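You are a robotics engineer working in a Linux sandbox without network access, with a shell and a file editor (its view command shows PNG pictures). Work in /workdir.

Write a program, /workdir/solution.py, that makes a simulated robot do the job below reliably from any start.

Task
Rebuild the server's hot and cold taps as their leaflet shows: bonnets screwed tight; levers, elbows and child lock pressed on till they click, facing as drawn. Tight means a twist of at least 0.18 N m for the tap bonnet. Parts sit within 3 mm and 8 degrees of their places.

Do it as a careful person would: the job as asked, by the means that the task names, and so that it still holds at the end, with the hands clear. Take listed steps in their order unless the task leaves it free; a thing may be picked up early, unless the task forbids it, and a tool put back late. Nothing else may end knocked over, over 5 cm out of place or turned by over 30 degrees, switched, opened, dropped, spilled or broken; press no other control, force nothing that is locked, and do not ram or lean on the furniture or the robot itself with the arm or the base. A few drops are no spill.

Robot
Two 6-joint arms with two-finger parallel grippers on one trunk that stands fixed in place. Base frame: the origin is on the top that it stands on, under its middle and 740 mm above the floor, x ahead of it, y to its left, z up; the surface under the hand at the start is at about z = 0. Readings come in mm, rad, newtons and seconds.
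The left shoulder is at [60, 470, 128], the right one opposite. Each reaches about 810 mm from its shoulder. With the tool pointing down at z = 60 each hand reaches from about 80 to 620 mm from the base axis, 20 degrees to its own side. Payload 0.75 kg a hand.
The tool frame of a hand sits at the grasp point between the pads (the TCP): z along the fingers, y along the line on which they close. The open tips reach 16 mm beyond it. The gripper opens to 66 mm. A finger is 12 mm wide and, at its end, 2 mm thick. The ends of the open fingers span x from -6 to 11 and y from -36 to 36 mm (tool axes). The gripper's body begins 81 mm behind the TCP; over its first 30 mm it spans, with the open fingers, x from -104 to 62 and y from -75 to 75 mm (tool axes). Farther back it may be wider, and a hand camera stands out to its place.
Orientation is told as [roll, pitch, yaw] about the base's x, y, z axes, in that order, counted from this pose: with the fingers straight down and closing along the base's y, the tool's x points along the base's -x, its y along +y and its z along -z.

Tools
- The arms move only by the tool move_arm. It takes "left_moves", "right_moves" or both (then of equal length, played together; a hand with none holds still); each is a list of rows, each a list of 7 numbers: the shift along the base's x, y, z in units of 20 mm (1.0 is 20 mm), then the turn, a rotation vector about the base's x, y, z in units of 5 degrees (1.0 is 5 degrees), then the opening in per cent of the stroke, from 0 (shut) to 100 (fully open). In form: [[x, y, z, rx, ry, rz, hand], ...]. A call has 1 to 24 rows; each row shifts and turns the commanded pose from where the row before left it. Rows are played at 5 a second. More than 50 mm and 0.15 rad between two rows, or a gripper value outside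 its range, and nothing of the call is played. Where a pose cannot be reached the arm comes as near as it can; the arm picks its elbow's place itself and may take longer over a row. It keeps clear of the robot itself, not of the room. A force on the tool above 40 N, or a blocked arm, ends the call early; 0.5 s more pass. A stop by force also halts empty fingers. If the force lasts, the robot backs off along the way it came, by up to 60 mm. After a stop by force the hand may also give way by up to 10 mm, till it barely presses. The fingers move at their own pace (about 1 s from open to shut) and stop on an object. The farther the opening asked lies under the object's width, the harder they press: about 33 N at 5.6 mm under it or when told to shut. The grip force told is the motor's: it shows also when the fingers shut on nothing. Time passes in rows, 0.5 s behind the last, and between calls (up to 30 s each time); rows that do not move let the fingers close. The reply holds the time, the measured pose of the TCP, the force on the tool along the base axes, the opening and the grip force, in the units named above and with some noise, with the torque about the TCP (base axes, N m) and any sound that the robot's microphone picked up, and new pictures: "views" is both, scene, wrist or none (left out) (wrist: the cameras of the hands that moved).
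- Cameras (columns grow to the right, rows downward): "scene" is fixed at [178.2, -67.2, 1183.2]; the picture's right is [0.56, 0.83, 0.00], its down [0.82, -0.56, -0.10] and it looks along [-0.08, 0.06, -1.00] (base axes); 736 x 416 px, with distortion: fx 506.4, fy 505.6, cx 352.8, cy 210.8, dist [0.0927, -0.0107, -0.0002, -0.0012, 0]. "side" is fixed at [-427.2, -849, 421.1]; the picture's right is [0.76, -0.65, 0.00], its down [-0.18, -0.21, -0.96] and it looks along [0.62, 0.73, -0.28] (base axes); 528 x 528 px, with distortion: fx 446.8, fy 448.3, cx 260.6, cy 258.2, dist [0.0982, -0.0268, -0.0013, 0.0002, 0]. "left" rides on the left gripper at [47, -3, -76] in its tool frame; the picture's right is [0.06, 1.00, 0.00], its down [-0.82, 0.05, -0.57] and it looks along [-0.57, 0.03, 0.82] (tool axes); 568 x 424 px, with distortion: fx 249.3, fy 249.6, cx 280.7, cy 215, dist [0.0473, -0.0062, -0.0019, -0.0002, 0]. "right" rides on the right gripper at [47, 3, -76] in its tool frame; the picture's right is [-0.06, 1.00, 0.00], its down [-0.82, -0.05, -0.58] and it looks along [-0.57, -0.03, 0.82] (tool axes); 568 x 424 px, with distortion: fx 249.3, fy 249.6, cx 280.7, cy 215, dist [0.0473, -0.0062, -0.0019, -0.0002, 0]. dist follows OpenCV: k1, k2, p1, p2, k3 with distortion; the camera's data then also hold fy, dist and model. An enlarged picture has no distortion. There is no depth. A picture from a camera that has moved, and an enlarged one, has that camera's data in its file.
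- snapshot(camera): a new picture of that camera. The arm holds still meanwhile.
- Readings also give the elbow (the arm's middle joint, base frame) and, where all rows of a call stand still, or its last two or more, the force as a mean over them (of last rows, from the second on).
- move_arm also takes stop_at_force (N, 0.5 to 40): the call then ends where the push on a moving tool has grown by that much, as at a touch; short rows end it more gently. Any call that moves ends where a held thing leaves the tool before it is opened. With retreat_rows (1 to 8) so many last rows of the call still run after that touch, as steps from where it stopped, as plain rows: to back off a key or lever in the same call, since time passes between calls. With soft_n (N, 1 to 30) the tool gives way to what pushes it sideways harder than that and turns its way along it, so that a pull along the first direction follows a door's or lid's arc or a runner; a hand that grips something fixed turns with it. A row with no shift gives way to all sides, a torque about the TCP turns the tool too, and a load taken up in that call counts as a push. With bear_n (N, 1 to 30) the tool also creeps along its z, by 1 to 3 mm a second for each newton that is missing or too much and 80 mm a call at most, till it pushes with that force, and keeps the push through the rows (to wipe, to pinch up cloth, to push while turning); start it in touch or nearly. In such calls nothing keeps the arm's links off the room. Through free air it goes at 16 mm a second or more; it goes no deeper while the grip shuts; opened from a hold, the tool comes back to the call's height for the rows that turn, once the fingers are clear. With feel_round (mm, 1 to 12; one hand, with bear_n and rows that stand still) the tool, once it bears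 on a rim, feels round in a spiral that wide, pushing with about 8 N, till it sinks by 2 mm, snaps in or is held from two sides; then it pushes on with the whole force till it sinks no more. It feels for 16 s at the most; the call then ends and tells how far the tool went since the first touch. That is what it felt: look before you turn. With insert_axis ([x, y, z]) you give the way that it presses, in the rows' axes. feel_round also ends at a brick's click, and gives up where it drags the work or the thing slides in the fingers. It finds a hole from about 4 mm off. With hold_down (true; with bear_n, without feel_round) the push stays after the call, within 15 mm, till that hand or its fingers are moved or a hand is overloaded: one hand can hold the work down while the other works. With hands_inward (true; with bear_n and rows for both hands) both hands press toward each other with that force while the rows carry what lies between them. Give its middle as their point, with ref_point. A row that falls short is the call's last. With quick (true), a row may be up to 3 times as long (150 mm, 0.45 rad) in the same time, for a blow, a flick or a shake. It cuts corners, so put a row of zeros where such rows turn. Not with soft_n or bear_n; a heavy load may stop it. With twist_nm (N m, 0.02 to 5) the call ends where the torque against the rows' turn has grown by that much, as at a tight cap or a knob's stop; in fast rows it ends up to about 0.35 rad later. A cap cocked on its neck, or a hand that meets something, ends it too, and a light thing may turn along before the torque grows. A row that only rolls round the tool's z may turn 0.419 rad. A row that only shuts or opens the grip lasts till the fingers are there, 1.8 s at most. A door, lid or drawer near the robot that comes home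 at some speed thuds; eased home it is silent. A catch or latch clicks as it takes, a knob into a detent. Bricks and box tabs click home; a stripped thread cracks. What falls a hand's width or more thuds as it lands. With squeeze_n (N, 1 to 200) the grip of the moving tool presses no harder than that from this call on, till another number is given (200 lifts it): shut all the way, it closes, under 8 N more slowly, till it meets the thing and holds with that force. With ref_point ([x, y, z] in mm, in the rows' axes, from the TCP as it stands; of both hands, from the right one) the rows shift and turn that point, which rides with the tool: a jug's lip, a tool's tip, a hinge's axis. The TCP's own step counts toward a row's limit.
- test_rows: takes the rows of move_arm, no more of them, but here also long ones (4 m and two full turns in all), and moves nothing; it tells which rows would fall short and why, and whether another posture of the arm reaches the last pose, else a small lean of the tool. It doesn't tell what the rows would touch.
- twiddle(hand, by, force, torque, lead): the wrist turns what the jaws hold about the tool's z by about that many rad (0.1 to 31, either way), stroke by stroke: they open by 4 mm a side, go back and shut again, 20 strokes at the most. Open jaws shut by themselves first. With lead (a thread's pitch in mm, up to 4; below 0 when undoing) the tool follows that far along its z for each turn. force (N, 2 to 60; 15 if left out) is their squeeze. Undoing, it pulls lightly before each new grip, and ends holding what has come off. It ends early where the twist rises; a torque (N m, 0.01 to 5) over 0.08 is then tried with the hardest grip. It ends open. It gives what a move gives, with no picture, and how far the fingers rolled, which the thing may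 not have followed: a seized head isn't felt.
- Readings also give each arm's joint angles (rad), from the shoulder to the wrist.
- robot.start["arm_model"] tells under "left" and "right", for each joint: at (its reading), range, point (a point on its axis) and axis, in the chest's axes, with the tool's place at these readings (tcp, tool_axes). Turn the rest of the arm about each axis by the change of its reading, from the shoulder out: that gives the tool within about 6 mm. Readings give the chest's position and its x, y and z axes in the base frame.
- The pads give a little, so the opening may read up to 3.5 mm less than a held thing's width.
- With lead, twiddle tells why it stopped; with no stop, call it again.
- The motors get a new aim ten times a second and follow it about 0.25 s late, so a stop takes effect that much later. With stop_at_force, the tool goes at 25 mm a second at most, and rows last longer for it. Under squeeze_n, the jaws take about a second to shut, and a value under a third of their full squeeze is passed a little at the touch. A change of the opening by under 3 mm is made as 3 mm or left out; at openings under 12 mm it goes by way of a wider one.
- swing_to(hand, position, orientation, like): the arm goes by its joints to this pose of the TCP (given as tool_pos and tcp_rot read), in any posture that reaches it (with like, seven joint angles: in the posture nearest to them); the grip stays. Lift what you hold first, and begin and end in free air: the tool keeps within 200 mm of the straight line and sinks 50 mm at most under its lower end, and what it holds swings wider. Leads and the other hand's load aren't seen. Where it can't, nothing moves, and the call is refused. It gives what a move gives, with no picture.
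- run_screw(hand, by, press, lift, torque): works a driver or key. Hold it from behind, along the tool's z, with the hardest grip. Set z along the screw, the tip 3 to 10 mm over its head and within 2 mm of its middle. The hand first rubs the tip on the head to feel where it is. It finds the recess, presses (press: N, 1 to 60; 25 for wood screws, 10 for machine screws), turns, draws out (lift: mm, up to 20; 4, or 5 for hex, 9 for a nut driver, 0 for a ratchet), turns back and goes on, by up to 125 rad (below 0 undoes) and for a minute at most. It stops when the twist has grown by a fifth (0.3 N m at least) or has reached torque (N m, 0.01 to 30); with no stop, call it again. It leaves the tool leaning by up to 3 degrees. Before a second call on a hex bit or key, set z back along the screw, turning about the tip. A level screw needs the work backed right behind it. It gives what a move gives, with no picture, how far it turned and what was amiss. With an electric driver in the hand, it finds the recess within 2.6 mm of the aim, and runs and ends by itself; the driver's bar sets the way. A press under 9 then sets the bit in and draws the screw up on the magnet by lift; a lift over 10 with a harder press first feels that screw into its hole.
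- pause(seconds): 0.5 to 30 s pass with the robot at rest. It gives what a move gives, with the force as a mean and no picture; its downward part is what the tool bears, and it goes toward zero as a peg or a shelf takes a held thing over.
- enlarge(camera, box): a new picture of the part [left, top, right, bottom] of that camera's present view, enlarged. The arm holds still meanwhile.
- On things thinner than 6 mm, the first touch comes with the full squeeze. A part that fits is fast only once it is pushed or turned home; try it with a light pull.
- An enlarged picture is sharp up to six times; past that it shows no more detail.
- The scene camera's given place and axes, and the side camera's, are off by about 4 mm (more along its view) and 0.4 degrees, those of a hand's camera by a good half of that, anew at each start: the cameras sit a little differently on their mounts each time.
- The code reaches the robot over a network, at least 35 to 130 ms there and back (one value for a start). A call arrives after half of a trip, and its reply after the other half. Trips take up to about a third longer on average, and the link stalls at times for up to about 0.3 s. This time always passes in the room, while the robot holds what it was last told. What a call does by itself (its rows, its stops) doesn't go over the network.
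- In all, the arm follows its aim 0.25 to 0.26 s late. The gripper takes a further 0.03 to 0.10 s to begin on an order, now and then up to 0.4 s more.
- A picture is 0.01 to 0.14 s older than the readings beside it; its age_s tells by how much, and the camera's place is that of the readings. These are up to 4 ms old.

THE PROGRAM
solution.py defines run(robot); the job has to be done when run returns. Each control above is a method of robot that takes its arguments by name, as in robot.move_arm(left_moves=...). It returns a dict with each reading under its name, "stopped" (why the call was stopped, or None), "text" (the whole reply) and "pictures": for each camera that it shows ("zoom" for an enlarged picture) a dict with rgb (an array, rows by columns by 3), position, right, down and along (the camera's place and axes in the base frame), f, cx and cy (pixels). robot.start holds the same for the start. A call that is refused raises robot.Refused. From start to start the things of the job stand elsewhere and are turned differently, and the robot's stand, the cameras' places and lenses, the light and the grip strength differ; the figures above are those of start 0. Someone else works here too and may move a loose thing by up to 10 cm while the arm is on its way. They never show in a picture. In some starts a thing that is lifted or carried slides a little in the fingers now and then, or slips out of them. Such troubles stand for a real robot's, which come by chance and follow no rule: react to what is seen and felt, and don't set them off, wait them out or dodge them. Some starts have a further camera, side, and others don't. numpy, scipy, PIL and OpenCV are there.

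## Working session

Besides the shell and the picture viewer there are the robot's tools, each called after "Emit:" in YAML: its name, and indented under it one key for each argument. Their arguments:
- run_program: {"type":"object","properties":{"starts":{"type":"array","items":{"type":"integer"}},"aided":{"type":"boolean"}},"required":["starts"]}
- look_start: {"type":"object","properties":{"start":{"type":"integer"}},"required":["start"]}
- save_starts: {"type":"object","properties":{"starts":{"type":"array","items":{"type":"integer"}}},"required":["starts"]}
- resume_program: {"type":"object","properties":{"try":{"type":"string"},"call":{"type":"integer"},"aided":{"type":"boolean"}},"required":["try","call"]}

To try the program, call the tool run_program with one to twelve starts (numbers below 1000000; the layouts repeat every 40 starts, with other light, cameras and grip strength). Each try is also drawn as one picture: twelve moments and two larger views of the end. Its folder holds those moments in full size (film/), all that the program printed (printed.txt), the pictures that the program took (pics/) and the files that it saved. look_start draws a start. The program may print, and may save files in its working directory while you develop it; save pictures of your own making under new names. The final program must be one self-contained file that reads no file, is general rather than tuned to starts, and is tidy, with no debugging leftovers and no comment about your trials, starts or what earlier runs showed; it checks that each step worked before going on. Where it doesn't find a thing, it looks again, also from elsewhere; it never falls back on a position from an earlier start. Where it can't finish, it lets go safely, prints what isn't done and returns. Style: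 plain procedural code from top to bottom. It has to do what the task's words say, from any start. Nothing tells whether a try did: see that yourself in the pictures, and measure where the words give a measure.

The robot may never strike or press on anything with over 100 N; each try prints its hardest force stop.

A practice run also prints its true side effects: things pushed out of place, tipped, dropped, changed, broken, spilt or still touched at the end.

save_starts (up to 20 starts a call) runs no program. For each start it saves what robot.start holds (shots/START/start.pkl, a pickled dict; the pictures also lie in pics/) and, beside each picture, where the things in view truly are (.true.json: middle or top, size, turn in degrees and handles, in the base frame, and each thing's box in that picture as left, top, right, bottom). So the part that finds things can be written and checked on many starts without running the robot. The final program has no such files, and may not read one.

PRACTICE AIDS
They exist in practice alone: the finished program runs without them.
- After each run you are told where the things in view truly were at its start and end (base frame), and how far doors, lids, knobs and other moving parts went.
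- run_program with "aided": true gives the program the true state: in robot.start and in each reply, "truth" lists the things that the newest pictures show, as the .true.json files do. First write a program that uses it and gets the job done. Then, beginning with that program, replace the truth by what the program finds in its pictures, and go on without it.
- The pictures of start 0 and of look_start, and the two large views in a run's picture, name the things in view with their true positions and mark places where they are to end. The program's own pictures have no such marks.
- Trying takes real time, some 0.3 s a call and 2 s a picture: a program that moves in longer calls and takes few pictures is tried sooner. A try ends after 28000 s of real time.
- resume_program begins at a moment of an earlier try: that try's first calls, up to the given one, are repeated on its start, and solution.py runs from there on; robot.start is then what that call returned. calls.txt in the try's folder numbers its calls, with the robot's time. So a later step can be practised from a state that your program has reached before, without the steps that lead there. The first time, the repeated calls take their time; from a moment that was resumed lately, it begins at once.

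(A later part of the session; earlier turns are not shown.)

```bash
cd /workdir && cat src/g_finding.py src/i_searching.py
```

```text
# ----------------------------------------------------------------------------------- finding

RESTING, PERCHED = (4, 4, 0.8, 0.6, 0.6, 4), (4, 4, 3, 8, 8, 8)


def thing(name, pose, quality=1.0, doubt=3.0):
    """side: the tap that it is on; doubt: the margin that the arms keep; near: seen from close by;
    spread: how far a new fit may move it."""
    return Record(kind=name, pose=pose, quality=quality, doubt=doubt, side=None, near=False,
                  spread=RESTING)


def place_of(part):
    return apply(part.pose, middle_of(SHAPES[part.kind]))


def loose(job, name):
    return [part for part in job.things if part.kind == name and part.side is None]


def forget(job, gone):
    job.things = [part for part in job.things if not any(part is other for other in gone)]


def fitted_pieces(job, without=None):
    return [piece for part in job.things if part.side is not None and part is not without
            for piece in placed(SHAPES[part.kind], part.pose)]


def block_pieces(job):
    return [piece for block in loose(job, "block") for piece in placed(SHAPES["block"], block.pose)]


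def floor_at(job, point):
    """The height of the top, plate or block under a point."""
    slabs = placed(UNIT[1:2], job.unit) + [p for p in block_pieces(job) if p.form == "box"]
    return max([0.0] + [2 * slab.half[2] for slab in slabs
                        if distance_to(slab, np.r_[point[:2], slab.half[2]]) < 0])


def resting(name, rest):
    """A part's pose at rest on the origin, with its middle straight above that."""
    turn = pose_of(Rotation.from_euler("XYZ", rest, degrees=True).as_matrix(), 0)
    middle = apply(turn, middle_of(SHAPES[name]))
    return frame((-middle[0], -middle[1], -heights_of(SHAPES[name], turn)[0])) @ turn


def coloured(view, name):
    """Which pixels have a part's colour; grey takes on some of a picture's strong tint."""
    light, a, b = np.moveaxis(view.lab, 2, 0)
    tint = max(np.median(np.hypot(a, b)[::8, ::8]) / 38, 1) if KINDS[name].grey else 1
    values = np.dstack([light, np.hypot(a, b) / tint, np.degrees(np.arctan2(b, a)) % 360])
    return np.any([((values >= limits[:, 0]) & (values <= limits[:, 1])).all(2)
                   for limits in KINDS[name].colour], 0)


def colour_share(view, name, pose, screens=()):
    """How much of a part has its colour, as far as it is in sight."""
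    points = apply(pose, inner_points(SHAPES[name]))
    points = points[in_sight(view, points) & ~hidden_by(screens, points, view.pose[:3, 3])]
    x, y = np.round(pixels(view, points)).astype(int).T
    return float(coloured(view, name)[y, x].mean()) if len(points) else 0.0


def mask_points(view, points, margin):
    """Ignores the convex hull of some points, widened by a margin in mm."""
    points = points[apply(inv(view.pose), points)[:, 2] > 40]
    if len(points):
        mask_out(view, points, margin * scale_at(view, points.mean(0)))


def colour_outside(view, name, pose):
    """The share of the pixels of a part's colour that lie outside its outline."""
    covered = Record(**{**vars(view), "mask": view.mask.copy()})
    for piece in placed(SHAPES[name], pose):
        mask_points(covered, hull_points(piece), 1)
    right = coloured(view, name)
    return np.sum(right & (covered.mask == 0)) / (np.sum(right & (view.mask == 0)) + 1)


def mask_robot(job, view):
    for piece in robot_body(job):
        mask_points(view, hull_points(piece), 10)
    for arm in job.arms:
        pose, elbow, wrist = arm_links(arm, arm.q)
        joints = [arm.shoulder, elbow, wrist, apply(pose, (0, 0, -100)), pose[:3, 3]]
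        links = list(zip(joints, joints[1:], (70, 50, 55, 60)))
        for a, b, radius in links[:1 if norm(view.pose[:3, 3] - pose[:3, 3]) < 100 else 4]:
            mask_points(view, np.linspace(a, b, 8), radius)


def mask_known(job, view):
    """Ignores the robot, the leaflet and what stands on the unit's plate."""
    mask_robot(job, view)
    pieces = solid(placed(UNIT[:1] + UNIT[2:], job.unit)) + fitted_pieces(job)
    for piece in pieces + [placed(SHAPES["leaflet"], b.pose)[0] for b in loose(job, "leaflet")]:
        mask_points(view, hull_points(piece), 1.5)


def within_reach(job, points):
    away = np.min([norm((points - arm.shoulder)[..., :2], axis=-1) for arm in job.arms], 0)
    return (away < 660) & (points[..., 0] > -140) & (np.abs(points[..., 1]) < 580)


def footprint(name):
    return norm(np.ptp(inner_points(SHAPES[name])[:, :2], axis=0))


def likely_pixels(job, view, name):
    """Pixels over the top where there are edges of a part's colour, the likeliest first."""
    scale = scale_at(view, on_plane(view, np.array(view.size) / 2, 0))
    shrink = max(1, round(scale / 1.8))
    edges = np.maximum(edge_responses(view, shrink), 0).max(0)
    right, masked = (cv2.resize(x, edges.shape[::-1], interpolation=cv2.INTER_NEAREST)
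                     for x in (coloured(view, name).astype(np.uint8), view.mask))
    size, near = footprint(name) * scale / shrink, np.ones((5, 5), np.uint8)
    signs = edges * cv2.dilate(right, near) * (cv2.dilate(masked, near) == 0)
    signs = cv2.GaussianBlur(signs, (0, 0), 0.3 * size)
    around = cv2.dilate(signs, np.ones((int(0.6 * size) * 2 + 1,) * 2, np.uint8))
    y, x = np.nonzero((signs >= around) & (signs > 0.012))
    peaks = shrink * np.c_[x, y][np.argsort(-signs[y, x])]
    return [peak for peak in peaks if within_reach(job, on_plane(view, peak, 10))][:10]


def coils_near(view, point):
    """The pixel and the heading of a lying spring, told by the stripes of its coils, or None."""
    x, y = np.meshgrid(*[np.arange(-24, 24, 0.5)] * 2)
    u = pixels(view, point + np.stack([x, y, 0 * x], -1)).astype(np.float32)
    light = cv2.remap(view.rgb, u, None, cv2.INTER_LINEAR, None, cv2.BORDER_REPLICATE).mean(2)
    light -= cv2.GaussianBlur(light, (0, 0), 3)
    unrest = np.sqrt(cv2.GaussianBlur(light ** 2, (0, 0), 7)) + 8
    turns, stripes = np.radians(np.arange(0, 180, 4)), []
    for turn in turns:
        phase = (x * np.cos(turn) + y * np.sin(turn)) * 2 * np.pi / COIL_PITCH
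        wave = cv2.GaussianBlur(np.dstack([light * np.cos(phase), light * np.sin(phase)]), (0, 0), 7)
        stripes.append(norm(wave, axis=2) * (np.hypot(x, y) < 14))
    k, i, j = np.unravel_index(np.argmax(stripes), np.shape(stripes))
    least = 0.36 if scale_at(view, point) < 2.5 else 0.28
    return (u[i, j], np.degrees(turns[k])) if stripes[k][i, j] > least * unrest[i, j] else None


def on_glitter(view, pose, reach):
    """A lying spring's pose shifted onto its glitter; its outline would fit its shadow too."""
    middle = apply(pose, middle_of(SHAPES["spring"]))
    scale = scale_at(view, middle)
    size = int(1.2 * scale) + 1
    glitter = cv2.morphologyEx(view.lab[..., 0], cv2.MORPH_TOPHAT, np.ones((2 * size - 1,) * 2))
    glitter = cv2.dilate(np.minimum(glitter, 25) * (view.mask == 0), np.ones((size, size)))
    shifts = np.indices(view.mask.shape)[::-1].reshape(2, -1).T - pixels(view, middle)
    beyond = np.maximum(norm(shifts, axis=1) - reach * scale, 0)
    best = np.argmax(cv2.GaussianBlur(glitter, (0, 0), 4 * scale).ravel() - beyond)
    return slid(view, pose, middle, shifts[best])


def share_in_sight(view, part):
    return in_sight(view, apply(part.pose, inner_points(SHAPES[part.kind]))).mean()


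def identify(job, view, name, pixel, rest, floor=None):
    """A part that rests in a certain way near some pixel, or None."""
    shape, at_rest, place = SHAPES[name], resting(name, rest), on_plane(view, pixel, 11)
    turns = (0,) if KINDS[name].round and rest[1] == 0 else range(0, 360, 12)
    reach, coiled = 6 + 0.45 * footprint(name), name == "spring" and rest == LYING
    if coiled:
        coils = coils_near(view, place)
        if coils is None:
            return None
        pixel, turns, reach = coils[0], coils[1:], 1.5
    middle = apply(at_rest, middle_of(shape))[2]
    floor = floor or floor_at(job, on_plane(view, pixel, middle + 4))
    foot = on_plane(view, pixel, floor + middle)[:2]
    poses = [frame((*foot, floor), (0, 0, turn)) @ at_rest for turn in turns]
    poses = [on_glitter(view, poses[0], 6)] if coiled else poses
    grain = max(0.8, 1.2 / scale_at(view, place)) * (1 + (len(poses) > 1))
    screens = [p for p in block_pieces(job) if name != "ring" and distance_to(p, place) < 50]
    found = locate(view, shape, poses, reach, grain, (4, 4, 0.7, 1, 1, 2 if coiled else 7), screens)
    part = thing(name, found.pose, found.quality + 0.15 * coiled)
    if rest not in KINDS[name].rests[:KINDS[name].usual]:
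        part.quality *= 0.87
    if part.quality > 0.5 and share_in_sight(view, part) > 0.6 and (
            colour_share(view, name, part.pose, screens) > (0.25 if name == "spring" else 0.45)):
        return part
    return None


def identify_ring(job, view, pixel):
    """A ring lies on a block's pedestal, or else lower. Notes that block."""
    ring = identify(job, view, "ring", pixel, UPRIGHT, PEDESTAL[2])
    if ring:
        centre = ring.pose[:3, 3]
        poses = [frame(centre, (0, 0, turn)) @ frame(-PEDESTAL) for turn in range(0, 360, 5)]
        found = locate(view, SHAPES["block"], poses, 3, 2.0, (3, 3, 0.5, 0.3, 0.3, 3),
                       placed(SHAPES["ring"], ring.pose))
        if found.quality > 0.36 and found.count > 120:
            note(job, thing("block", found.pose, found.quality * min(found.count / 250, 1), 0.5))
        if any(norm(apply(block.pose, PEDESTAL) - centre) < 12 for block in loose(job, "block")):
            return ring
    ring = max(filter(None, [ring, identify(job, view, "ring", pixel, UPRIGHT)]),
               key=lambda ring: ring.quality, default=None)
    return ring and thing("ring", ring.pose, 0.8 * ring.quality)


def note(job, part):
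    """Adds a find, unless something that fits better is known to lie there."""
    def same_place(other):
        gap = norm((place_of(other) - place_of(part))[:2])
        if other.kind == part.kind:
            return gap < (0.7 * footprint(part.kind) if part.kind in KINDS else 60)
        return gap < 10 and other.kind in KINDS and part.kind in KINDS

    rivals = [other for other in job.things if other.side is None and same_place(other)]
    if all(part.quality > other.quality for other in rivals):
        forget(job, rivals)
        job.things.append(part)


def wanted(job, name):
    """The taps that still lack a part of some kind."""
    served = [part.side for part in job.things if part.kind == name]
    return [side for side in KINDS[name].sides if side not in served]


def scan(job, view):
    """Notes the loose parts in a picture. A kind that was dropped may lie in any way."""
    mask_known(job, view)
    finds = [identify_ring(job, view, pixel) for pixel in likely_pixels(job, view, "ring")]
    for name, spec in KINDS.items():
        if name != "ring" and wanted(job, name):
            rests = spec.rests if name in job.dropped else spec.rests[:spec.usual]
            finds += [identify(job, view, name, pixel, rest)
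                      for pixel in likely_pixels(job, view, name) for rest in rests]
    for part in sorted(filter(None, finds), key=lambda part: -part.quality):
        if share_in_sight(view, part) > 0.5:
            if any(norm(place_of(part) - place) < 12 for place in job.found_empty):
                part.quality = 0.5
            part.near = norm(place_of(part) - view.pose[:3, 3]) < 280
            part.quality += 0.2 * part.near
            note(job, part)
            for piece in placed(SHAPES[part.kind], part.pose):
                mask_points(view, hull_points(piece), 2)


# --------------------------------------------------------------------------------- searching

SURE = 0.66


def scene_view(job, window=None):
    """The scene camera's picture, or a part of it, with that camera's place corrected."""
    if window is None:
        picture = job.robot.snapshot(camera="scene")["pictures"]["scene"]
    else:
        picture = job.robot.enlarge(camera="scene", box=window)["pictures"]["zoom"]
    return make_view(picture, job.scene_shift @ camera_pose(picture))


def find_unit(job, view):
    poses = [frame((x, y, 0), (0, 0, turn))
             for x in (120, 260, 400) for y in (-130, 0, 130) for turn in range(-16, 17, 8)]
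    found = locate(view, UNIT, poses, 90, 3, (15, 15, 0.1, 0.01, 0.01, 5), keep=4)
    if found.quality > 0.55 and found.count > 200:
        job.unit = found.pose


def find_leaflet(job, view):
    poses = [frame((x, y, 0), (0, 0, turn))
             for x in (400, 520) for y in (-150, 0, 150) for turn in range(-15, 16, 3)]
    found = locate(view, SHAPES["leaflet"], poses, 90, 6, (15, 15, 0.1, 0.01, 0.01, 5), keep=5)
    if found.quality > 0.65 and found.count > 50:
        forget(job, loose(job, "leaflet"))
        job.things.append(thing("leaflet", found.pose, doubt=10))


def find_fixtures(job):
    """Finds the tap unit and the leaflet roughly: from above, or else with the hands' cameras."""
    for arm in [None] + job.arms:
        if arm:
            take_turn(job, arm)
            travel(job, arm, drawn_in(arm, -0.8 * arm.side))
        view = hand_view(job, arm) if arm else scene_view(job)
        if job.unit is None:
            find_unit(job, view)
        if not loose(job, "leaflet"):
            find_leaflet(job, view)
        if job.unit is not None and loose(job, "leaflet"):
            break
    return job.unit is not None


def align_scene(job):
    """Corrects the scene camera's place by the tap unit, which the arms have measured."""
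    view = scene_view(job)
    found = locate(view, UNIT, [job.unit], 25, 2, (15, 15, 5, 0.5, 0.5, 2))
    if found.quality > 0.55:
        job.scene_shift = job.unit @ inv(found.pose)
        view.pose = job.scene_shift @ view.pose
        find_leaflet(job, view)
    return view


def go_look(job, arm, point, distance, anew=False):
    """Brings the open hand's camera to where it has a free sight of a point and round it; anew:
    from another side."""
    take_turn(job, arm)
    poses = np.array([pointing(arm, point, lean, roll, (12, 0, distance))
                      for lean in range(-30, 46, 15) for roll in range(-150, 151, 30)])
    q = joints_for(arm, poses)
    turn = np.abs(q[:, 5] - arm.q[5])
    costs = posture_costs(job, arm, poses, poses, STROKE) + 0.3 * turn + 6 * anew * (turn < 1.3)
    if point[2] < MANIFOLD_Z:
        costs = with_sight(job, costs, poses @ arm.mount, point, 16)
    return costs.min() < np.inf and travel(job, arm, q[costs.argmin()], STROKE)


def look_closer(job, part, arm=None):
    """Replaces a find by what a close picture shows there."""
    place = place_of(part)
    arm = arm or nearest_arm(job, place)
    arrived = go_look(job, arm, place, 100)
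    forget(job, [part])
    if arrived:
        scan(job, hand_view(job, arm, round_about(place, 65)))
    if not any(norm(place_of(other) - place) < 20 for other in loose(job, part.kind)):
        job.found_empty.append(place)


def table_spots(job):
    """Points on the top where a part may lie."""
    spots = np.array([(x, y, 10.0) for x in range(-120, 630, 30) for y in range(-540, 541, 30)])
    free = within_reach(job, spots)
    for piece in robot_body(job) + placed(UNIT[:1], job.unit):
        free &= distance_to(piece, spots) > 4
    for leaflet in loose(job, "leaflet"):
        x, y, _ = apply(inv(leaflet.pose), spots).T
        free &= (x < 0) | (np.abs(y) > 215)
    return spots[free]


def unseen_in(view, spots):
    seen = [in_sight(view, spots + offset) for offset in round_about(np.zeros(3), 12)]
    return spots[~np.all(seen, 0)]


def missing(job, names):
    return [name for name in names
            if sum(part.quality > SURE for part in loose(job, name)) < len(wanted(job, name))]


def search(job, names, everywhere):
    """Looks for parts of some kinds: from above, then with the hands, either where that view is
    blocked or everywhere."""
    for arm in job.arms:
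        park(job, arm)
    spots = unseen = table_spots(job)
    size, u = np.array(job.scene.size), pixels(job.scene, spots)
    for corner in np.ndindex(4, 4):
        low = np.array(corner) / 3 * 0.7 * size
        if ((u > low) & (u < low + 0.3 * size)).all(1).sum() > 3:
            view = scene_view(job, [int(x) for x in np.r_[low, low + 0.3 * size]])
            scan(job, view)
            unseen = unseen_in(view, unseen)
    for name in names:
        for part in likeliest(job, name):
            if part.quality <= SURE:
                look_closer(job, part)
    unseen = spots if everywhere else unseen
    while len(unseen) and missing(job, names):
        crowd = (norm(unseen[:, None] - unseen, axis=2) < 80).sum(1)
        spot = unseen[np.argmax(crowd * np.exp(-norm(unseen - job.unit[:3, 3], axis=1) / 120))]
        arm = nearest_arm(job, spot)
        if go_look(job, arm, spot, 150):
            view = hand_view(job, arm, round_about(spot, 100))
            scan(job, view)
            unseen = unseen_in(view, unseen)
        unseen = unseen[norm(unseen - spot, axis=1) > 50]
    job.dropped.update(missing(job, names))
    for name in KINDS:
        surplus = sorted(loose(job, name), key=lambda part: -part.quality)[len(wanted(job, name)):]
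        forget(job, [part for part in surplus if part.quality < 0.75])
```

```bash
cd /workdir && cat src/h_planning.py src/b_models.py
```

```text
# ---------------------------------------------------------------------------------- planning

ROOM_FOR_FINGERS = 9.0
RELAY_COST = 3.0


def seat_of(job, name, side, height=None, turn=0):
    """The pose of a fitted part, or of one held over its place."""
    spec = KINDS[name]
    height = spec.seat if height is None else height
    return job.unit @ frame((spec.x, side * TAP_Y, height), (0, 0, turn))


def nearest_arm(job, point):
    return min(job.arms, key=lambda arm: norm(point - arm.shoulder))


def cheapest(plans):
    return min(plans, key=lambda plan: plan.cost, default=Record(cost=np.inf))


def imagined(job, things):
    return Record(**{**vars(job), "things": things})


def posture_costs(job, arm, poses, starts, width, without=(), load=()):
    """How awkward it is to come down to some tool poses; infinite where it can't be done."""
    low, high = joints_for(arm, poses), joints_for(arm, starts)
    costs = np.full(len(poses), np.inf)
    ok = in_range(arm, low) & in_range(arm, high) & (high[:, 2] > 0.42)
    if ok.any():
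        low, high = low[ok], high[ok]
        room = clearance(job, arm, np.vstack(np.linspace(low, high, 4)), width, without, load)
        room = room.reshape(4, -1)
        lean = angle_between(poses[ok, :3, 2], [0, 0, -1])
        cost = ((lean / 35) ** 2 + (low[:, 5] / 2.2) ** 2 + (low[:, 3] / 1.0) ** 2
                + (np.maximum(0.8 - high[:, 2], 0) / 0.3) ** 2 + np.maximum(low[:, 4] - 1.95, 0) * 3
                + (np.maximum(low[:, 2] - 2.5, 0) / 0.2) ** 2 * (0.5 + lean / 20)
                + 1.5 * np.exp(-room[:3].min(0).clip(-2) / 3) + 1.5 * np.exp(-room[3].clip(0) / 6)
                + 3 * np.maximum(-room.min(0), 0))
        costs[ok] = np.where(room.min(0) > -1.5, cost, np.inf)
    for failed, penalty in job.failed_grips:
        apart = six_of(inv(failed) @ poses)
        costs += penalty * ((norm(apart[:, :3], axis=1) < 12) & (norm(apart[:, 3:], axis=1) < 0.4))
    return costs


def hover_height(part, grip):
    """How far over a grip the hand stops to look: clear of any part that may stand there."""
    top = heights_of(SHAPES[part.kind], part.pose)[1]
    return max(top + 25, 62) - apply(part.pose @ grip, PINCH)[2]


def ways_to_pick(job, arm, part, slants=(0,)):
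    """The grips that an arm can take on a part, as tool poses in its frame, the cheapest first."""
    ways, leans = [], np.arange(-180, 180, 7.5)
    from_above = pose_of(FINGERS_DOWN, 0) @ frame(-PINCH)
    leaning = np.array([frame(degrees=(0, lean, 0)) for lean in leans])
    for rank, way in enumerate(KINDS[part.kind].holds):
        options = []
        for start in way.frames:
            for slant in slants if abs((part.pose @ start)[2, 1]) < 0.2 else ():
                grips = start @ leaning @ frame(degrees=(slant, 0, 0)) @ from_above
                options += [Record(grip=grip, width=way.width, sort=(rank, lean, slant))
                            for grip, lean in zip(grips, leans) if (part.pose @ grip)[2, 2] < -0.55]
        if options:
            poses = part.pose @ np.array([option.grip for option in options])
            costs = posture_costs(job, arm, poses, lifted(poses, hover_height(part, options[0].grip)),
                                  way.width + ROOM_FOR_FINGERS, [part])
            for option, cost in zip(options, costs):
                option.cost = cost + way.cost + abs(option.sort[2]) / 5
            ways += [option for option in options if option.cost < np.inf]
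    return sorted(ways, key=lambda way: way.cost)


def with_sight(job, costs, cameras, point, radius):
    """Adds to the cheaper costs for what the unit or the robot's body hides round a point."""
    screens, around = placed(UNIT, job.unit) + robot_body(job), round_about(point, radius)[[0, 1, 3, 4]]
    seeing = np.full(len(costs), np.inf)
    for i in np.argsort(costs):
        if costs[i] < seeing.min():
            seeing[i] = costs[i] + 1.5 * hidden_by(screens, around, cameras[i, :3, 3]).sum()
    return seeing


def target_of(poses, above, extra, lean=65, side=None, yielding=(), hooked=None):
    """Poses to which a part may be brought, those from which it comes, and their extra costs.
    lean: the most that the tool may lean; side: the tap; yielding: things that may be brushed;
    hooked: the spring into which a stem is put."""
    return Record(poses=poses, above=above, extra=np.array(extra), lean=lean, side=side,
                  yielding=list(yielding), hooked=hooked)


def goal_costs(job, arm, part, grip, width, target, more_lean=0):
    grip = grip @ KINDS[part.kind].cant
    poses = target.poses @ grip
    if target.hooked:
        load = covering_balls(placed(SHAPES[part.kind], inv(grip)), 0.5)
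        costs = posture_costs(job, arm, poses, target.above @ grip, width, [part, target.hooked], load)
        costs = with_sight(job, costs + target.extra, poses @ arm.mount, place_of(target.hooked), 5)
    else:
        costs = posture_costs(job, arm, poses, target.above @ grip, width + KINDS[part.kind].opens,
                              [part] + target.yielding) + target.extra
    lean = angle_between(poses[:, :3, 2], [0, 0, -1])
    return np.where(lean < target.lean + more_lean, costs, np.inf)


def plan_move(job, arm, part, ways, target, *further):
    """The best of some grips with which the arm can bring a part to a target, and further ones."""
    best, tried = Record(cost=np.inf), set()
    for way in ways:
        if way.cost + target.extra.min() >= best.cost:
            break
        if not (KINDS[part.kind].round and way.sort in tried):
            tried.add(way.sort)
            cost = way.cost + sum(goal_costs(job, arm, part, way.grip, way.width, each).min()
                                  for each in (target, *further))
            best = cheapest([best, Record(cost=cost, arm=arm, part=part, way=way, target=target)])
    return best


def tap_target(job, name, side):
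    """The poses in which a part may be let go on its tap; a wrong heading costs extra."""
    spec, turns = KINDS[name], np.arange(-180, 180, 15)
    poses = np.array([seat_of(job, name, side, spec.let_go, turn) for turn in turns])
    return target_of(poses, lifted(poses, spec.clear + 14 - spec.let_go),
                     np.where(spec.round | (turns == 0), 0, 1.5 + np.abs(turns) / 90), spec.lean, side,
                     [part for part in job.things if name == "ring" and part.side == side])


def plan_fitting(job, part, side):
    target = tap_target(job, part.kind, side)
    return cheapest(plan_move(job, arm, part, ways_to_pick(job, arm, part), target)
                    for arm in job.arms)


def free_spots(job, part, side):
    """A few places on the top, well apart, where a part for some tap can be put down."""
    spots = np.array([(x, y, 0.0) for x in range(0, 460, 20) for y in range(-340, 341, 20)])
    room = np.min([distance_to(piece, spots + [0, 0, height]) for height in (5, 100)
                   for piece, _ in obstacles(job, [part])], 0) - footprint(part.kind) / 2
    far = [norm((spots - nearest_arm(job, place).shoulder)[:, :2], axis=1)
           for place in (place_of(part), seat_of(job, part.kind, side)[:3, 3])]
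    costs = np.maximum(np.abs(np.array(far) - 380) - 90, 0).sum(0) + 3 * np.maximum(70 - room, 0)
    chosen = []
    for i in np.argsort(costs):
        if room[i] > 25 and len(chosen) < 3 and all(norm(spots[i] - s) > 90 for s in chosen):
            chosen.append(spots[i])
    return chosen


def onward_cost(job, part, side):
    """What it takes to go on from a pose: to fit the part, or else to stand it upright first."""
    halfway = [way.cost + RELAY_COST + 4 for arm in job.arms for way in ways_to_pick(job, arm, part)
               if way.grip[2, 2] < -0.62 and part.pose[2, 2] < 0.5]
    return min([plan_fitting(job, part, side).cost, 20] + halfway)


def plan_relay(job, part, side):
    """Where to put a part down so that it can be fitted, or stood upright, more easily."""
    name, best, spots = part.kind, Record(cost=np.inf), free_spots(job, part, side)
    ways = [ways_to_pick(job, arm, part) for arm in job.arms]
    if not any(ways):
        ways = [ways_to_pick(job, arm, part, (-20, -10, 10, 20)) for arm in job.arms]
    others = imagined(job, [other for other in job.things if other is not part])
    rests = sorted(KINDS[name].rests, key=lambda rest: -(resting(name, rest)[2] @ part.pose[2]))
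    for rest in sorted(rests, key=lambda rest: rest != UPRIGHT) if spots and any(ways) else ():
        poses, extra = [], []
        if best.cost < 16 or resting(name, rest)[2, 2] < -0.5:
            continue
        for spot in spots if rest == UPRIGHT else spots[:1]:
            for turn in range(0, 360, 30):
                poses.append(frame(spot, (0, 0, turn)) @ resting(name, rest))
                if turn == 0 or not (rest == UPRIGHT and KINDS[name].round):
                    onward = onward_cost(others, thing(name, poses[-1]), side)
                extra.append(RELAY_COST + onward)
        target = target_of(np.array(poses), lifted(np.array(poses), 40), extra)
        best = cheapest([best] + [plan_move(job, arm, part, own, target)
                                  for arm, own in zip(job.arms, ways)])
    return best


def shut_in(job, spring):
    """Whether a spring stands under a tap, or so near the unit that the fingers hardly get at it."""
    if spring.pose[2, 2] < 0.9:
        return False
    way_up = place_of(spring) + np.outer(np.arange(10, 70, 5), [0, 0, 1])
    stems = [thing("stem", seat_of(job, "stem", side), doubt=0.5) for side in (HOT, COLD)]
    ways = [way for arm in job.arms for way in ways_to_pick(imagined(job, stems), arm, spring)]
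    return cheapest(ways).cost > 5 or any(distance_to(piece, way_up).min() < 7.5
                                          for piece in solid(placed(UNIT, job.unit)))


def plan_hooking(job, spring):
    """How to put a stem's end into a spring, at a slant where there is no room above it."""
    poses, extra = [], []
    for tilt, way in [(0, 0)] + [(t, w) for t in (12, 24, 34) for w in np.radians(range(0, 360, 30))]:
        slanted = frame(spring.pose[:3, 3] + [0, 0, 12], tilt * np.array([np.cos(way), np.sin(way), 0]))
        poses += [slanted @ frame((0, 0, tilt / 10 - 6), (0, 0, turn)) for turn in range(0, 360, 30)]
        extra += [tilt / 15] * 12
    target = target_of(np.array(poses), np.array(poses) @ frame((0, 0, 75)), extra, hooked=spring)
    onward = tap_target(job, "stem", wanted(job, "stem")[0])
    return cheapest(
        plan_move(job, arm, stem, [way for way in ways_to_pick(job, arm, stem) if way.sort[0] == 1
                                   and abs(way.sort[1]) < 31], target, onward)
        for stem in likeliest(job, "stem") for arm in job.arms)


def likeliest(job, name):
    return sorted(loose(job, name), key=lambda part: -part.quality)[:len(wanted(job, name))]


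def choose_plan(job, name):
    """The next move for the parts of one kind: which of them goes to which tap, and how."""
    sides = wanted(job, name)
    for spring in likeliest(job, "spring") if name == "stem" else ():
        plan = plan_hooking(job, spring) if shut_in(job, spring) else cheapest([])
        if plan.cost < np.inf:
            return plan
    pairings = [[(part, side, plan_fitting(job, part, side))
                 for part, side in zip(likeliest(job, name), order)]
                for order in (sides, sides[::-1])[:len(sides)]]
    pairing = min(pairings, key=lambda pairs: sum(min(plan.cost, 12) for _, _, plan in pairs))
    for part, side, plan in sorted(pairing, key=lambda pair: pair[2].cost):
        if plan.cost > RELAY_COST + 1:
            plan = cheapest([plan, plan_relay(job, part, side)])
        if plan.cost < np.inf:
            return plan
    return None

# -------------------------------------------------------------------------------- the things
# The tap unit's frame lies on the top between the taps, with x toward the manifold and y toward
# the hot tap. A part's frame lies in the middle of its underside, turned as when it is fitted.

HOT, COLD = 1, -1
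TAP_Y, POST_X, RIM_Z, MANIFOLD_Z = 48.0, 62.0, 82.0, 63.9
PEDESTAL = np.array([48.0, 0, 18])
COIL_PITCH = 2.9


def tap_unit():
    shape = [box((19.9, 84.85, 29.95), frame((59.9, 0, 33.95)), 5.5),
             box((64.3, 114.3, 2), frame((28.3, 0, 2)), 0.5)]
    for side in (HOT, COLD):
        y = side * TAP_Y
        label = [(45.7, 3.8), (58, 3.8), (58, 34.2), (45.7, 34.2), (45.7, 3.8)]
        shape += [
            turned([(21.5, 5.84), (34.5, 7.6)], [(21.5, 5.84)], (), frame((0, y, 0))),
            turned([(34.5, 7.6), (44, 15.17), (62.1, 15.17)], [(44, 15.17)],
                   [(49.9, -1), (50, 10.27)], frame((0, y, 0))),
            turned([(62.15, 19.12), (65.05, 19.12)], [(62.15, 19.12), (65.05, 19.12)],
                   [(0, 10.27)], frame((0, y, 0))),
            turned([(65.05, 13.82), (81.2, 13.82), (RIM_Z, 13)], [(80.6, 10.27)],
                   [(80.6, 10.27), (RIM_Z, 11.5)], frame((0, y, 0))),
            turned([(MANIFOLD_Z, 5.08), (74.3, 5.08)], [(MANIFOLD_Z, 5.08)], (),
                   frame((POST_X, y, 0))),
            turned([(13, 7.6), (40, 7.6)], [(40, 7.6)], (), frame((0, y, 50.75), (0, 90, 0))),
            drawn([(a, side * b, MANIFOLD_Z) for a, b in label])]
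        shape += [turned([(4, 4.44), (5, 4.44)], [(5, 4.44)], (), frame((x, side * 104.25, 0)))
                  for x in (-26.35, 82.7)]
    return shape


def lever_shape(with_peg):
    shape = [turned([(0, 11), (18.8, 11)], [(0, 11), (18.8, 11)]),
             box((12, 8.95, 5.25), frame((-21, 0, 5.2)), 1.4),
             box((11.8, 12.9, 5.35), frame((-40.05, 0, 5.15)), 3.6)]
    return shape + [turned([(18.8, 3), (24.8, 3), (25.8, 2)], [(25.8, 2)])] * with_peg


def elbow_shape():
    outlet = frame((0, 0, 20.5), (0, 90, 0))
    return [turned([(0.35, 8.95), (25, 8.95), (28, 5.9)], [(0.35, 8.95), (14, 8.95), (28, 5.9)],
                   [(14, 6), (14.1, -1)]),
            turned([(7, 6.2), (28.5, 6.2)], [(28.5, 6.2)], (), outlet),
            turned([(19.85, 8.9), (22, 8.9)], [(19.85, 8.9), (22, 8.9)], (), outlet)]


UNIT = tap_unit()
UNIT_MIDDLE = frame((30, 0, 50))

SHAPES = {
    "cup": [turned([(0, 8.4), (1.55, 9.93), (19.5, 9.93), (20, 9.5)],
                   [(1.55, 9.93), (6.15, 9.93), (19.5, 9.93), (20, 4.8), (18.45, 3.26)],
                   [(5.9, -1), (6, 3.26), (18.45, 3.26), (20, 4.8)])],
    "stem": [turned([(0, 3), (14.1, 3)], [(0, 3)]),
             turned([(14.1, 7), (16.7, 7)], [(14.1, 7), (16.7, 7)]),
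             turned([(16.7, 3), (50.8, 3), (52, 1.8)], [(52, 1.8)])],
    "spring": [turned([(0.7, 6.5), (15, 6.5)], [(0.7, 6.5), (15.3, 6.2), (15.3, 5.05)],
                      [(0, 5.05)])],
    "ring": [turned([(0.5, 18.4), (4.6, 18.4)], [(0.5, 18.4), (4.6, 18.4), (4.5, 14.05), (0.5, 14.05)],
                    [(0, 14.05)])],
    "bonnet": [turned([(0.4, 18.7), (19.5, 18.7), (19.6, 18.5), (22.4, 18.5)],
                      [(0.4, 18.7), (22.3, 18.5), (22.4, 4.05), (0.4, 14.8)],
                      [(19, 14.5), (19.1, 4.05)])],
    "elbow": elbow_shape(),
    "red lever": lever_shape(True),
    "blue lever": lever_shape(False),
    "block": [box((75, 28, 4), frame((0, 0, 4))),
              turned([(8, 16), (18, 16)], [(8, 16), (18, 16)], (), frame((48, 0, 0))),
              turned([(8, 3.5), (16, 3.5)], [(16, 3.5)]),
              turned([(8, 8.5), (18, 8.5)], [(8, 8.5), (18, 8.5), (18, 3.5)], (), frame((-48, 0, 0)))],
    "leaflet": [box((1, 210, 152), frame((76, 0, 132), (0, 30, 0)))],
    "lock": [turned([(0.1, 9), (11.6, 9), (13.6, 7)], [(0.1, 9), (11.6, 9), (13.6, 7), (0, 4.3)],
                    [(8.5, 3.3), (8.6, -1)])],
}

# The edge of a finger near its tip as the hand's camera sees it; y counts from the pad.
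FINGER_EDGE = np.array([(13.35, 13.05, -9.35), (8.42, 1.65, 15.97), (8.72, 0, 15.06),
                        (-1.09, -0.1, 14.85), (-10.05, 2.43, -9.35)])
# Cuts through a finger: z, least and greatest x, inner and outer y.
FINGER_CUTS = np.array([(15.5, -1.1, 8.6, 0, 2), (-9.35, -10.05, 13.35, 2.4, 13.05),
                        (-35, -22.5, 22, 4.8, 23), (-50, -30, 30, 6, 28), (-78, -22, 22, 8, 28)])


def finger_points(points, width):
    return [(points + [0, width / 2, 0]) * [1, side, 1] for side in (1, -1)]


def hand_balls(width):
    """Balls (x, y, z, radius, margin) in the tool frame that cover the hand."""
    balls = []
    for z in (14.6, 12, 8.5, 4, -2, -9, -18, -30, -45, -64):
        low, high, inner, outer = (np.interp(-z, -FINGER_CUTS[:, 0], c) for c in FINGER_CUTS.T[1:])
        r = (outer - inner) / 2
        for x in np.linspace(low + r, high - r, 3):
            balls += [(x, side * (width / 2 + inner + r), z, r, (15 - z) / 25) for side in (1, -1)]
    balls += [(x, y, -90, 14, 4) for x in (-12, 12) for y in np.linspace(-64, 64, 8)]
    balls += [(x, y, z, 16, 5) for x, z in ((-92, -110), (-71, -123)) for y in (-8, 8)]
    balls += [(51, 0, -82, 12, 4), (33, 0, -84, 8, 4), (-45, 0, -122, 16, 5), (-8, 0, -115, 28, 5),
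              (0, 0, -150, 32, 6), (0, 0, -195, 42, 8)]
    return np.array(balls)


PINCH, TIP = np.array([3.7, 0, 14.0]), np.array([3.7, 0, 16.0])
UPRIGHT, LYING, INVERTED = (0, 0, 0), (0, 90, 0), (180, 0, 0)
ANY_HUE = (-180, 540)


def hold(point, width, turns=range(0, 360, 15), axis=(0, 0, 1), cost=0.0, aside=0.0):
    """Frames in a part, with y along the line on which the fingers close, and its width there."""
    frames = [frame(point, np.multiply(axis, turn)) @ frame((0, aside, 0)) for turn in turns]
    return Record(frames=frames, width=width, cost=cost)


def kind(sides, colour, rests, holds, seat, mouth, let_go, squeeze, **more):
    """colour: one or more ranges of its lightness, chroma and hue.
    rests: the ways it can rest on a top, as turns about its x, y and z; the usual ones lead.
    seat, mouth, let_go: its underside's height when home, at the first touch and when released.
    clear: the height from which it has to come straight down.
    stir, lead: the circling and the offset toward the camera with which it is put in.
    lean: the most that the tool may lean while it is put in.
    cant: how the tool is tipped for that, so that a finger inside it keeps off the stem.
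    opens: how much the fingers open to let it go.
    top: the height on it where it is pressed home, and the fingers' opening for that.
    """
    usual = dict(usual=1, x=0.0, round=True, soft=False, clear=mouth, stir=0.6, lead=0.0, lean=29,
                 cant=np.eye(4), opens=8, top=None, grey=ANY_HUE in colour)
    return Record(sides=sides, colour=np.reshape(colour, (-1, 3, 2)), rests=rests, holds=holds, seat=seat,
                  mouth=mouth, let_go=let_go, squeeze=squeeze, **{**usual, **more})


def lever_kind(side, colour, tilt):
    return kind([side], colour, [UPRIGHT, (180, -tilt, 0), (90, 0, -2.5), (-90, 0, 2.5)],
                [hold((0, 0, 9), 22, (0, 180, -15, 15, 165, 195)),
                 hold((-18, 0, 5.2), 10.5, (90, -90), (1, 0, 0), 0.5)],
                95, 108.2, 99, 15, round=False, top=(18.8, 13))


# In the leaflet's order.
KINDS = {
    "cup": kind([HOT, COLD], [(15, 101), (12, 150), (160, 215), (1, 25), (4, 150), (135, 225)],
                [UPRIGHT, LYING, INVERTED],
                [hold((0, 0, 15), 19.8)], 50, RIM_Z, 73, 5, soft=True, stir=1.2, lead=0.7),
    "stem": kind([HOT, COLD], [(0, 72), (0, 19), ANY_HUE], [UPRIGHT, (0, 96.7, 0)],
                 [hold((0, 0, 32), 6), hold((0, 0, 45), 6, cost=0.5)], 56, 70, 60, 10, clear=RIM_Z,
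                 lean=59),
    "spring": kind([HOT, COLD], [(0, 101), (0, 24), ANY_HUE], [UPRIGHT, LYING],
                   [hold((0, 0, 9.5), 12.6)], 72.7, 108, 90, 8, usual=2, lean=59),
    "ring": kind([HOT, COLD], [(0, 55), (0, 15), ANY_HUE], [UPRIGHT],
                 [hold((0, 0, 2.8), 5.3, aside=15.75)], 66, 84, 82.3, 10, clear=108, opens=3, stir=0,
                 cant=swing(PINCH - [0, 15.75, 0], (6, 0, 0))),
    "bonnet": kind([HOT, COLD], [(55, 101), (0, 21), ANY_HUE], [UPRIGHT, LYING, INVERTED],
                   [hold((0, 0, 12), 37)], 71, 88, 78, 12, clear=108),
    "elbow": kind([HOT, COLD], [(15, 90), (46, 150), (39, 68)],
                  [(90, 0, -5.3), (-90, 0, 5.3), UPRIGHT],
                  [hold((0, 0, 15), 18, (0, 180)), hold((9.9, 0, 20.35), 37.8, (90, 270), cost=2),
                   hold((0, 0, 14), 28, (90, -90), (1, 0, 0), 2)],
                  64, 76, 67, 6, usual=2, x=POST_X, round=False, soft=True, top=(28, 0)),
    "red lever": lever_kind(HOT, [(15, 95), (22, 150), (5, 43)], 18),
    "blue lever": lever_kind(COLD, [(10, 101), (11, 150), (240, 305)], 12.5),
    "lock": kind([HOT], [(45, 101), (14, 150), (88, 120), (30, 101), (48, 150), (70, 120)],
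                 [UPRIGHT, LYING, INVERTED], [hold((0, 0, 6.5), 18)], 114, 121, 117, 12,
                 top=(13.6, 0)),
}
```

```bash
cd /workdir && cat src/d_arms.py src/e_room.py
```

```text
# -------------------------------------------------------------------------------------- arms
# Joint angles q are the true ones, counted alike for both arms; a reading is q - offsets.

HANDS = ("left", "right")
FINGERS_DOWN = np.diag([-1.0, 1.0, -1.0])
LOWEST = np.array([-2.4, -1.6, 0.3, -2.3, 0.3, -2.9])
HIGHEST = np.array([2.4, 1.17, 2.85, 2.3, 2.12, 2.9])
FRICTION = np.array([2.2, 3.5, 7.0, 1.5, 2.5, 2.0]) / 1000
STROKE = 66.0


def read_pose(reply, hand):
    axes = Rotation.from_euler("xyz", reply[hand + "_tcp_rot"]).as_matrix() @ FINGERS_DOWN
    return pose_of(axes, reply[hand + "_tool_pos"])


def arm_links(arm, q):
    """The tool's pose, the elbow and the wrist for one or many sets of joint angles."""
    yaw, rise = q[..., 0], q[..., 1] + arm.bend
    elbow = arm.shoulder + arm.upper * np.stack(
        [np.cos(yaw) * np.sin(rise), np.sin(yaw) * np.sin(rise), np.cos(rise)], -1)
    forearm = Rotation.from_euler("ZY", np.stack([yaw, q[..., 1] + q[..., 2] - np.pi / 2], -1))
    wrist = elbow + arm.fore * forearm.apply([1, 0, 0])
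    axes = (forearm * Rotation.from_euler("XYX", q[..., 3:])).as_matrix()
    axes = axes[..., [2, 1, 0]] * [-1, 1, 1]
    return pose_of(axes, wrist + arm.tool * axes[..., 2]), elbow, wrist


def tool_pose(arm, q):
    return arm_links(arm, q)[0]


def joints_for(arm, pose):
    """Joint angles for one or many poses; too far a pose gets the arm stretched straight."""
    wrist = pose[..., :3, 3] - arm.tool * pose[..., :3, 2] - arm.shoulder
    far = norm(wrist, axis=-1)
    upper, fore = arm.upper, arm.fore
    at_shoulder = np.arccos(np.clip((far ** 2 + upper ** 2 - fore ** 2) / (2 * far * upper), -1, 1))
    at_elbow = np.arccos(np.clip((upper ** 2 + fore ** 2 - far ** 2) / (2 * upper * fore), -1, 1))
    yaw = np.arctan2(wrist[..., 1], wrist[..., 0])
    shoulder = np.arccos(wrist[..., 2] / far) - at_shoulder - arm.bend
    elbow = np.pi - at_elbow + arm.bend
    forearm = Rotation.from_euler("ZY", np.stack([yaw, shoulder + elbow - np.pi / 2], -1))
    hand = Rotation.from_matrix((pose[..., :3, :3] * [-1, 1, 1])[..., [2, 1, 0]])
    return np.concatenate([np.stack([yaw, shoulder, elbow], -1),
                           (forearm.inv() * hand).as_euler("XYX")], -1)


def in_range(arm, q):
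    q = q - arm.offsets
    return ((q > LOWEST) & (q < HIGHEST)).all(-1)


def make_arm(start, hand):
    model = start["arm_model"][hand]
    shoulder, elbow, wrist = np.array(model["point"])[[1, 3, 5]]
    upper = elbow - shoulder
    out = np.cross(model["axis"][1], [0, 0, 1])
    picture = start["pictures"][hand]
    read = read_pose(start, hand)
    arm = Record(hand=hand, side=np.sign(shoulder[1]),
                 shoulder=shoulder + np.round(start["chest position"]), upper=norm(upper),
                 bend=np.arctan2(upper @ out, upper[2]) - model["at"][1],
                 fore=norm(wrist - elbow), tool=norm(model["tcp"] - wrist),
                 offsets=np.zeros(6), given_mount=inv(read) @ camera_pose(picture),
                 lens=make_view(picture), order=read, order_known=False, opening=STROKE,
                 lag=np.zeros(6))
    arm.mount = arm.given_mount
    return arm


def take_readings(job, reply):
    job.reply = reply
    for arm in job.arms:
        arm.q = joints_for(arm, read_pose(reply, arm.hand)) + arm.offsets
        arm.pose = tool_pose(arm, arm.q)
        arm.width = reply[arm.hand + "_width"]
    return reply


def drag(arm, q):
    """How far the joints' orders lie beyond them: a part for weight, and a part for friction."""
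    pose, _, wrist = arm_links(arm, q)
    wrist, tool = (norm(p[..., :2] - arm.shoulder[:2], axis=-1) for p in (wrist, pose[..., :3, 3]))
    weight, friction = np.zeros(np.shape(q)), np.zeros(np.shape(q)) + FRICTION
    weight[..., 1] = 0.001 - 2.45e-5 * (wrist + tool)
    weight[..., 2] = -0.0045 - 6e-5 * (tool - wrist)
    friction[..., 1] += 1.6e-5 * (wrist + tool)
    return weight + arm.lag, friction


def orders_for(arm, path):
    """Joint orders that lead along a path although each joint sticks within a band of friction."""
    orders, rest, sense = [], arm.q, np.zeros(6)
    for q, weight, friction in zip(path, *drag(arm, np.array(path))):
        moves = np.abs(q - rest) > 7e-4
        sense = np.where(moves, np.sign(q - rest), sense)
        rest = np.where(moves, q, rest)
        orders.append(q - arm.offsets + weight + sense * friction)
    return np.array(orders), sense


def play(job, arm, poses, **options):
    """Orders a run of poses, one a row. Tells whether it was played to its end."""
    rows, last = [], arm.order
    for pose in poses:
        shift = pose[:3, 3] - last[:3, 3]
        turn = Rotation.from_matrix(pose[:3, :3] @ last[:3, :3].T).as_rotvec()
        count = int(max(norm(shift) / 48, norm(turn) / 0.145)) + 1
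        row = np.r_[shift / 20 / count, np.degrees(turn) / 5 / count, arm.opening / STROKE * 100]
        rows += [[float(x) for x in row]] * count
        last = pose
    for first in range(0, len(rows), 24):
        reply = job.robot.move_arm(**{arm.hand + "_moves": rows[first:first + 24]}, **options)
        take_readings(job, reply)
        job.clicks += "snap" in reply["text"]
        if reply["stopped"] or "out of reach" in reply["text"]:
            arm.order, arm.order_known = resting_order(arm), False
            if "commanded pose is now the measured one" in reply["text"]:
                arm.order = read_pose(reply, arm.hand)
            return False
    arm.order = last
    return True


def resting_order(arm):
    return tool_pose(arm, arm.q - arm.offsets + drag(arm, arm.q)[0])


def renew_order(job, arm):
    """After a stop the ordered pose is known only roughly. In free air, this sets it anew."""
    order = resting_order(arm)
    angles = Rotation.from_matrix(order[:3, :3] @ FINGERS_DOWN).as_euler("xyz")
    try:
        take_readings(job, job.robot.swing_to(
            hand=arm.hand, position=order[:3, 3].tolist(), orientation=angles.tolist(),
            like=job.reply[arm.hand + "_joint angles"]))
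        arm.order, arm.order_known = order, True
    except job.robot.Refused:
        pass


def follow(job, arm, path, free=True, **options):
    """Moves through a list of joint angles, one a row."""
    orders, sense = orders_for(arm, path)
    done = play(job, arm, tool_pose(arm, orders), **options)
    if done and free:
        arm.lag = np.clip(arm.lag + 0.35 * np.abs(sense) * (path[-1] - arm.q), -0.03, 0.03)
    return done


def straight(start, goal, step, degrees=7.0):
    """Poses along the straight line, without its start."""
    shift = goal[:3, 3] - start[:3, 3]
    turn = Rotation.from_matrix(goal[:3, :3] @ start[:3, :3].T).as_rotvec()
    count = int(max(norm(shift) / step, np.degrees(norm(turn)) / degrees)) + 1
    share = np.arange(1, count + 1)[:, None] / count
    return pose_of(Rotation.from_rotvec(turn * share).as_matrix() @ start[:3, :3],
                   start[:3, 3] + shift * share)


def glide(job, arm, goal, step=15.0, **options):
    """Moves the tool straight to a pose."""
    return follow(job, arm, joints_for(arm, straight(arm.pose, goal, step)), **options)


def set_grip(job, arm, opening, **options):
    arm.opening = float(np.clip(opening, 0, STROKE))
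    return play(job, arm, [resting_order(arm)], **options)


def shut(job, arm, squeeze):
    """Shuts the fingers and waits till they hold."""
    set_grip(job, arm, 0, squeeze_n=squeeze)
    for _ in range(3):
        if job.reply[arm.hand + "_gripper_force"] < 0.6 * min(squeeze, 25):
            take_readings(job, job.robot.pause(seconds=0.6))


def hand_view(job, arm, points=None):
    """A picture from the hand's camera, enlarged as far as still shows some points."""
    lens = arm.lens
    lens.pose = arm.pose @ arm.mount
    u = np.array([(0, 0), lens.size]) if points is None else pixels(lens, points)
    view = make_view(shrunk(take_picture(job, arm.hand, lens, u, 4.0), 560), lens.pose)
    for cuts in (FINGER_CUTS[:2], FINGER_CUTS[1:3], FINGER_CUTS[2:4]):
        corners = np.array([(c[i], c[j], c[0]) for c in cuts for i in (1, 2) for j in (3, 4)])
        for finger in finger_points(corners, arm.width):
            mask_out(view, apply(arm.pose, finger), 2 + view.f / (150 if cuts[0, 0] > 0 else 50))
    return view


def take_picture(job, camera, lens, u, most):
    """The part of a camera's view that holds the pixels u."""
    size = np.array(lens.size, float)
    low, high = np.clip(u.min(0), 0, size), np.clip(u.max(0), 0, size)
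    share = max(((high - low) / size).max(), 1 / most)
    if share > 0.9:
        return job.robot.snapshot(camera=camera)["pictures"][camera]
    corner = np.clip((low + high - share * size) / 2, 0, size - share * size)
    window = [int(round(x)) for x in np.r_[corner, corner + share * size]]
    return job.robot.enlarge(camera=camera, box=window)["pictures"]["zoom"]


# ---------------------------------------------------------------------------- keeping clear

def robot_body(job):
    pieces = [turned([(0, 48), (62, 48)]), turned([(62, 38), (105, 38)]),
              turned([(0, 22), (700, 22)], at=frame((0, 0, 95), (0, -20, 0)))]
    for arm in job.arms:
        foot = frame(arm.shoulder * [1, 1, 0])
        pieces += placed([turned([(0, 103), (22, 103)]), turned([(22, 68), (165, 68)]),
                          box((60, 60, 28), frame((-125, 0, 28)))], foot)
    return pieces


def obstacles(job, without=()):
    """Pieces that the arms keep clear of, each with its margin."""
    found = [(piece, 8.0) for piece in robot_body(job)]
    if job.unit is not None:
        found += [(piece, 0.5) for piece in placed(UNIT, job.unit) if piece.form != "drawn"]
    for thing in job.things:
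        if not any(thing is other for other in without):
            found += [(piece, thing.doubt) for piece in placed(SHAPES[thing.kind], thing.pose)]
    return found


def clearance(job, arm, q, width, without=(), load=()):
    """The least room round hand, forearm and load, less the margins, for rows of joint angles."""
    poses, elbow, wrist = arm_links(arm, q)
    balls = np.vstack([hand_balls(width)] + list(load))
    centres = np.einsum("nij,mj->nmi", poses[:, :3, :3], balls[:, :3]) + poses[:, None, :3, 3]
    share = np.linspace(0.15, 1, 6)[:, None]
    centres = np.concatenate([centres, wrist[:, None] + (elbow - wrist)[:, None] * share], 1)
    radii = np.r_[balls[:, 3] + balls[:, 4], np.full(6, 48.0)]
    room = (centres[..., 2] - radii).min(1) - 0.5
    room = np.minimum(np.minimum(room, 10 * room), 30.0)
    low, high = centres.min(0), centres.max(0)
    for piece, margin in obstacles(job, without):
        middle = apply(piece.at, piece.middle)
        near = norm(np.clip(middle, low, high) - middle, axis=1) < norm(piece.half) + radii + 20
        if near.any():
            gaps = distance_to(piece, centres[:, near]) - radii[near] - margin
            room = np.minimum(room, gaps.min(1))
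    return room


def joint_line(arm, a, b, step=40.0, angle=0.125):
    """Rows that lead from one set of joint angles to another."""
    poses = tool_pose(arm, np.linspace(a, b, 9))
    length = norm(np.diff(poses[:, :3, 3], axis=0), axis=1).max() * 8
    turn = norm(six_of(inv(poses[:-1]) @ poses[1:])[:, 3:], axis=1).max() * 8
    return np.linspace(a, b, int(max(length / step, turn / angle)) + 2)[1:]


def raised(arm, q, height):
    """A posture with the tool over its present place, or drawn back, at least at some height."""
    pose = tool_pose(arm, q)
    if pose[2, 3] >= height:
        return q
    inward = unit((arm.shoulder - pose[:3, 3]) * [1, 1, 0])
    for back in np.arange(0, 200, 5.0):
        higher = joints_for(arm, frame(inward * back + [0, 0, height - pose[2, 3]]) @ pose)
        if higher[2] > min(q[2] - 0.05, 0.5):
            break
    return np.clip(higher, LOWEST + arm.offsets, HIGHEST + arm.offsets)


def drawn_in(arm, yaw):
    """The posture in which an arm waits, high and near its shoulder."""
    return np.array([yaw, -0.42, 1.8, 0, 1.76, 0])


def travel(job, arm, goal, opening=None, load=()):
    """Goes to some joint angles over whatever stands in the way, and arrives moving down."""
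    width = arm.width if opening is None else opening
    if not arm.order_known:
        renew_order(job, arm)
    ends = clearance(job, arm, np.array([arm.q, goal]), width, (), load)
    lowest = max(arm.pose[2, 3], tool_pose(arm, goal)[2, 3]) + 15
    best = None
    for height, inward in [(lowest, 0), (110, 0), (150, 0), (190, 0), (250, 0), (330, 0),
                           (190, 1), (330, 1)]:
        corners = [raised(arm, q, max(height, lowest)) for q in (arm.q, goal)]
        if inward:
            corners[1:1] = [drawn_in(arm, arm.q[0]), drawn_in(arm, goal[0])]
        corners = [arm.q] + corners + [goal]
        legs = [joint_line(arm, a, b, 12.0) for a, b in zip(corners, corners[1:])]
        rooms = [clearance(job, arm, leg, width, (), load).min() for leg in legs]
        spare = min(rooms[0] - min(ends[0] - 2, 0), rooms[-1] - min(ends[1] - 2, 0),
                    min(rooms[1:-1]) - 14)
        if best is None or spare > best[0]:
            best = spare, corners
        if spare >= 0:
            break
    corners = best[1]
    path = [joint_line(arm, a, b) for a, b in zip(corners[:-2], corners[1:-1])
            if np.abs(a - b).max() > 1e-3]
    arm.opening = arm.opening if opening is None else opening
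    return follow(job, arm, np.vstack(path + [joint_line(arm, corners[-2], goal, 20.0)]))


def park(job, arm):
    goal = drawn_in(arm, 0.3 * arm.side)
    if np.abs(arm.q - goal).max() > 0.1:
        travel(job, arm, goal)


def take_turn(job, arm):
    """Only one arm works at a time."""
    for other in job.arms:
        if other is not arm:
            park(job, other)
```

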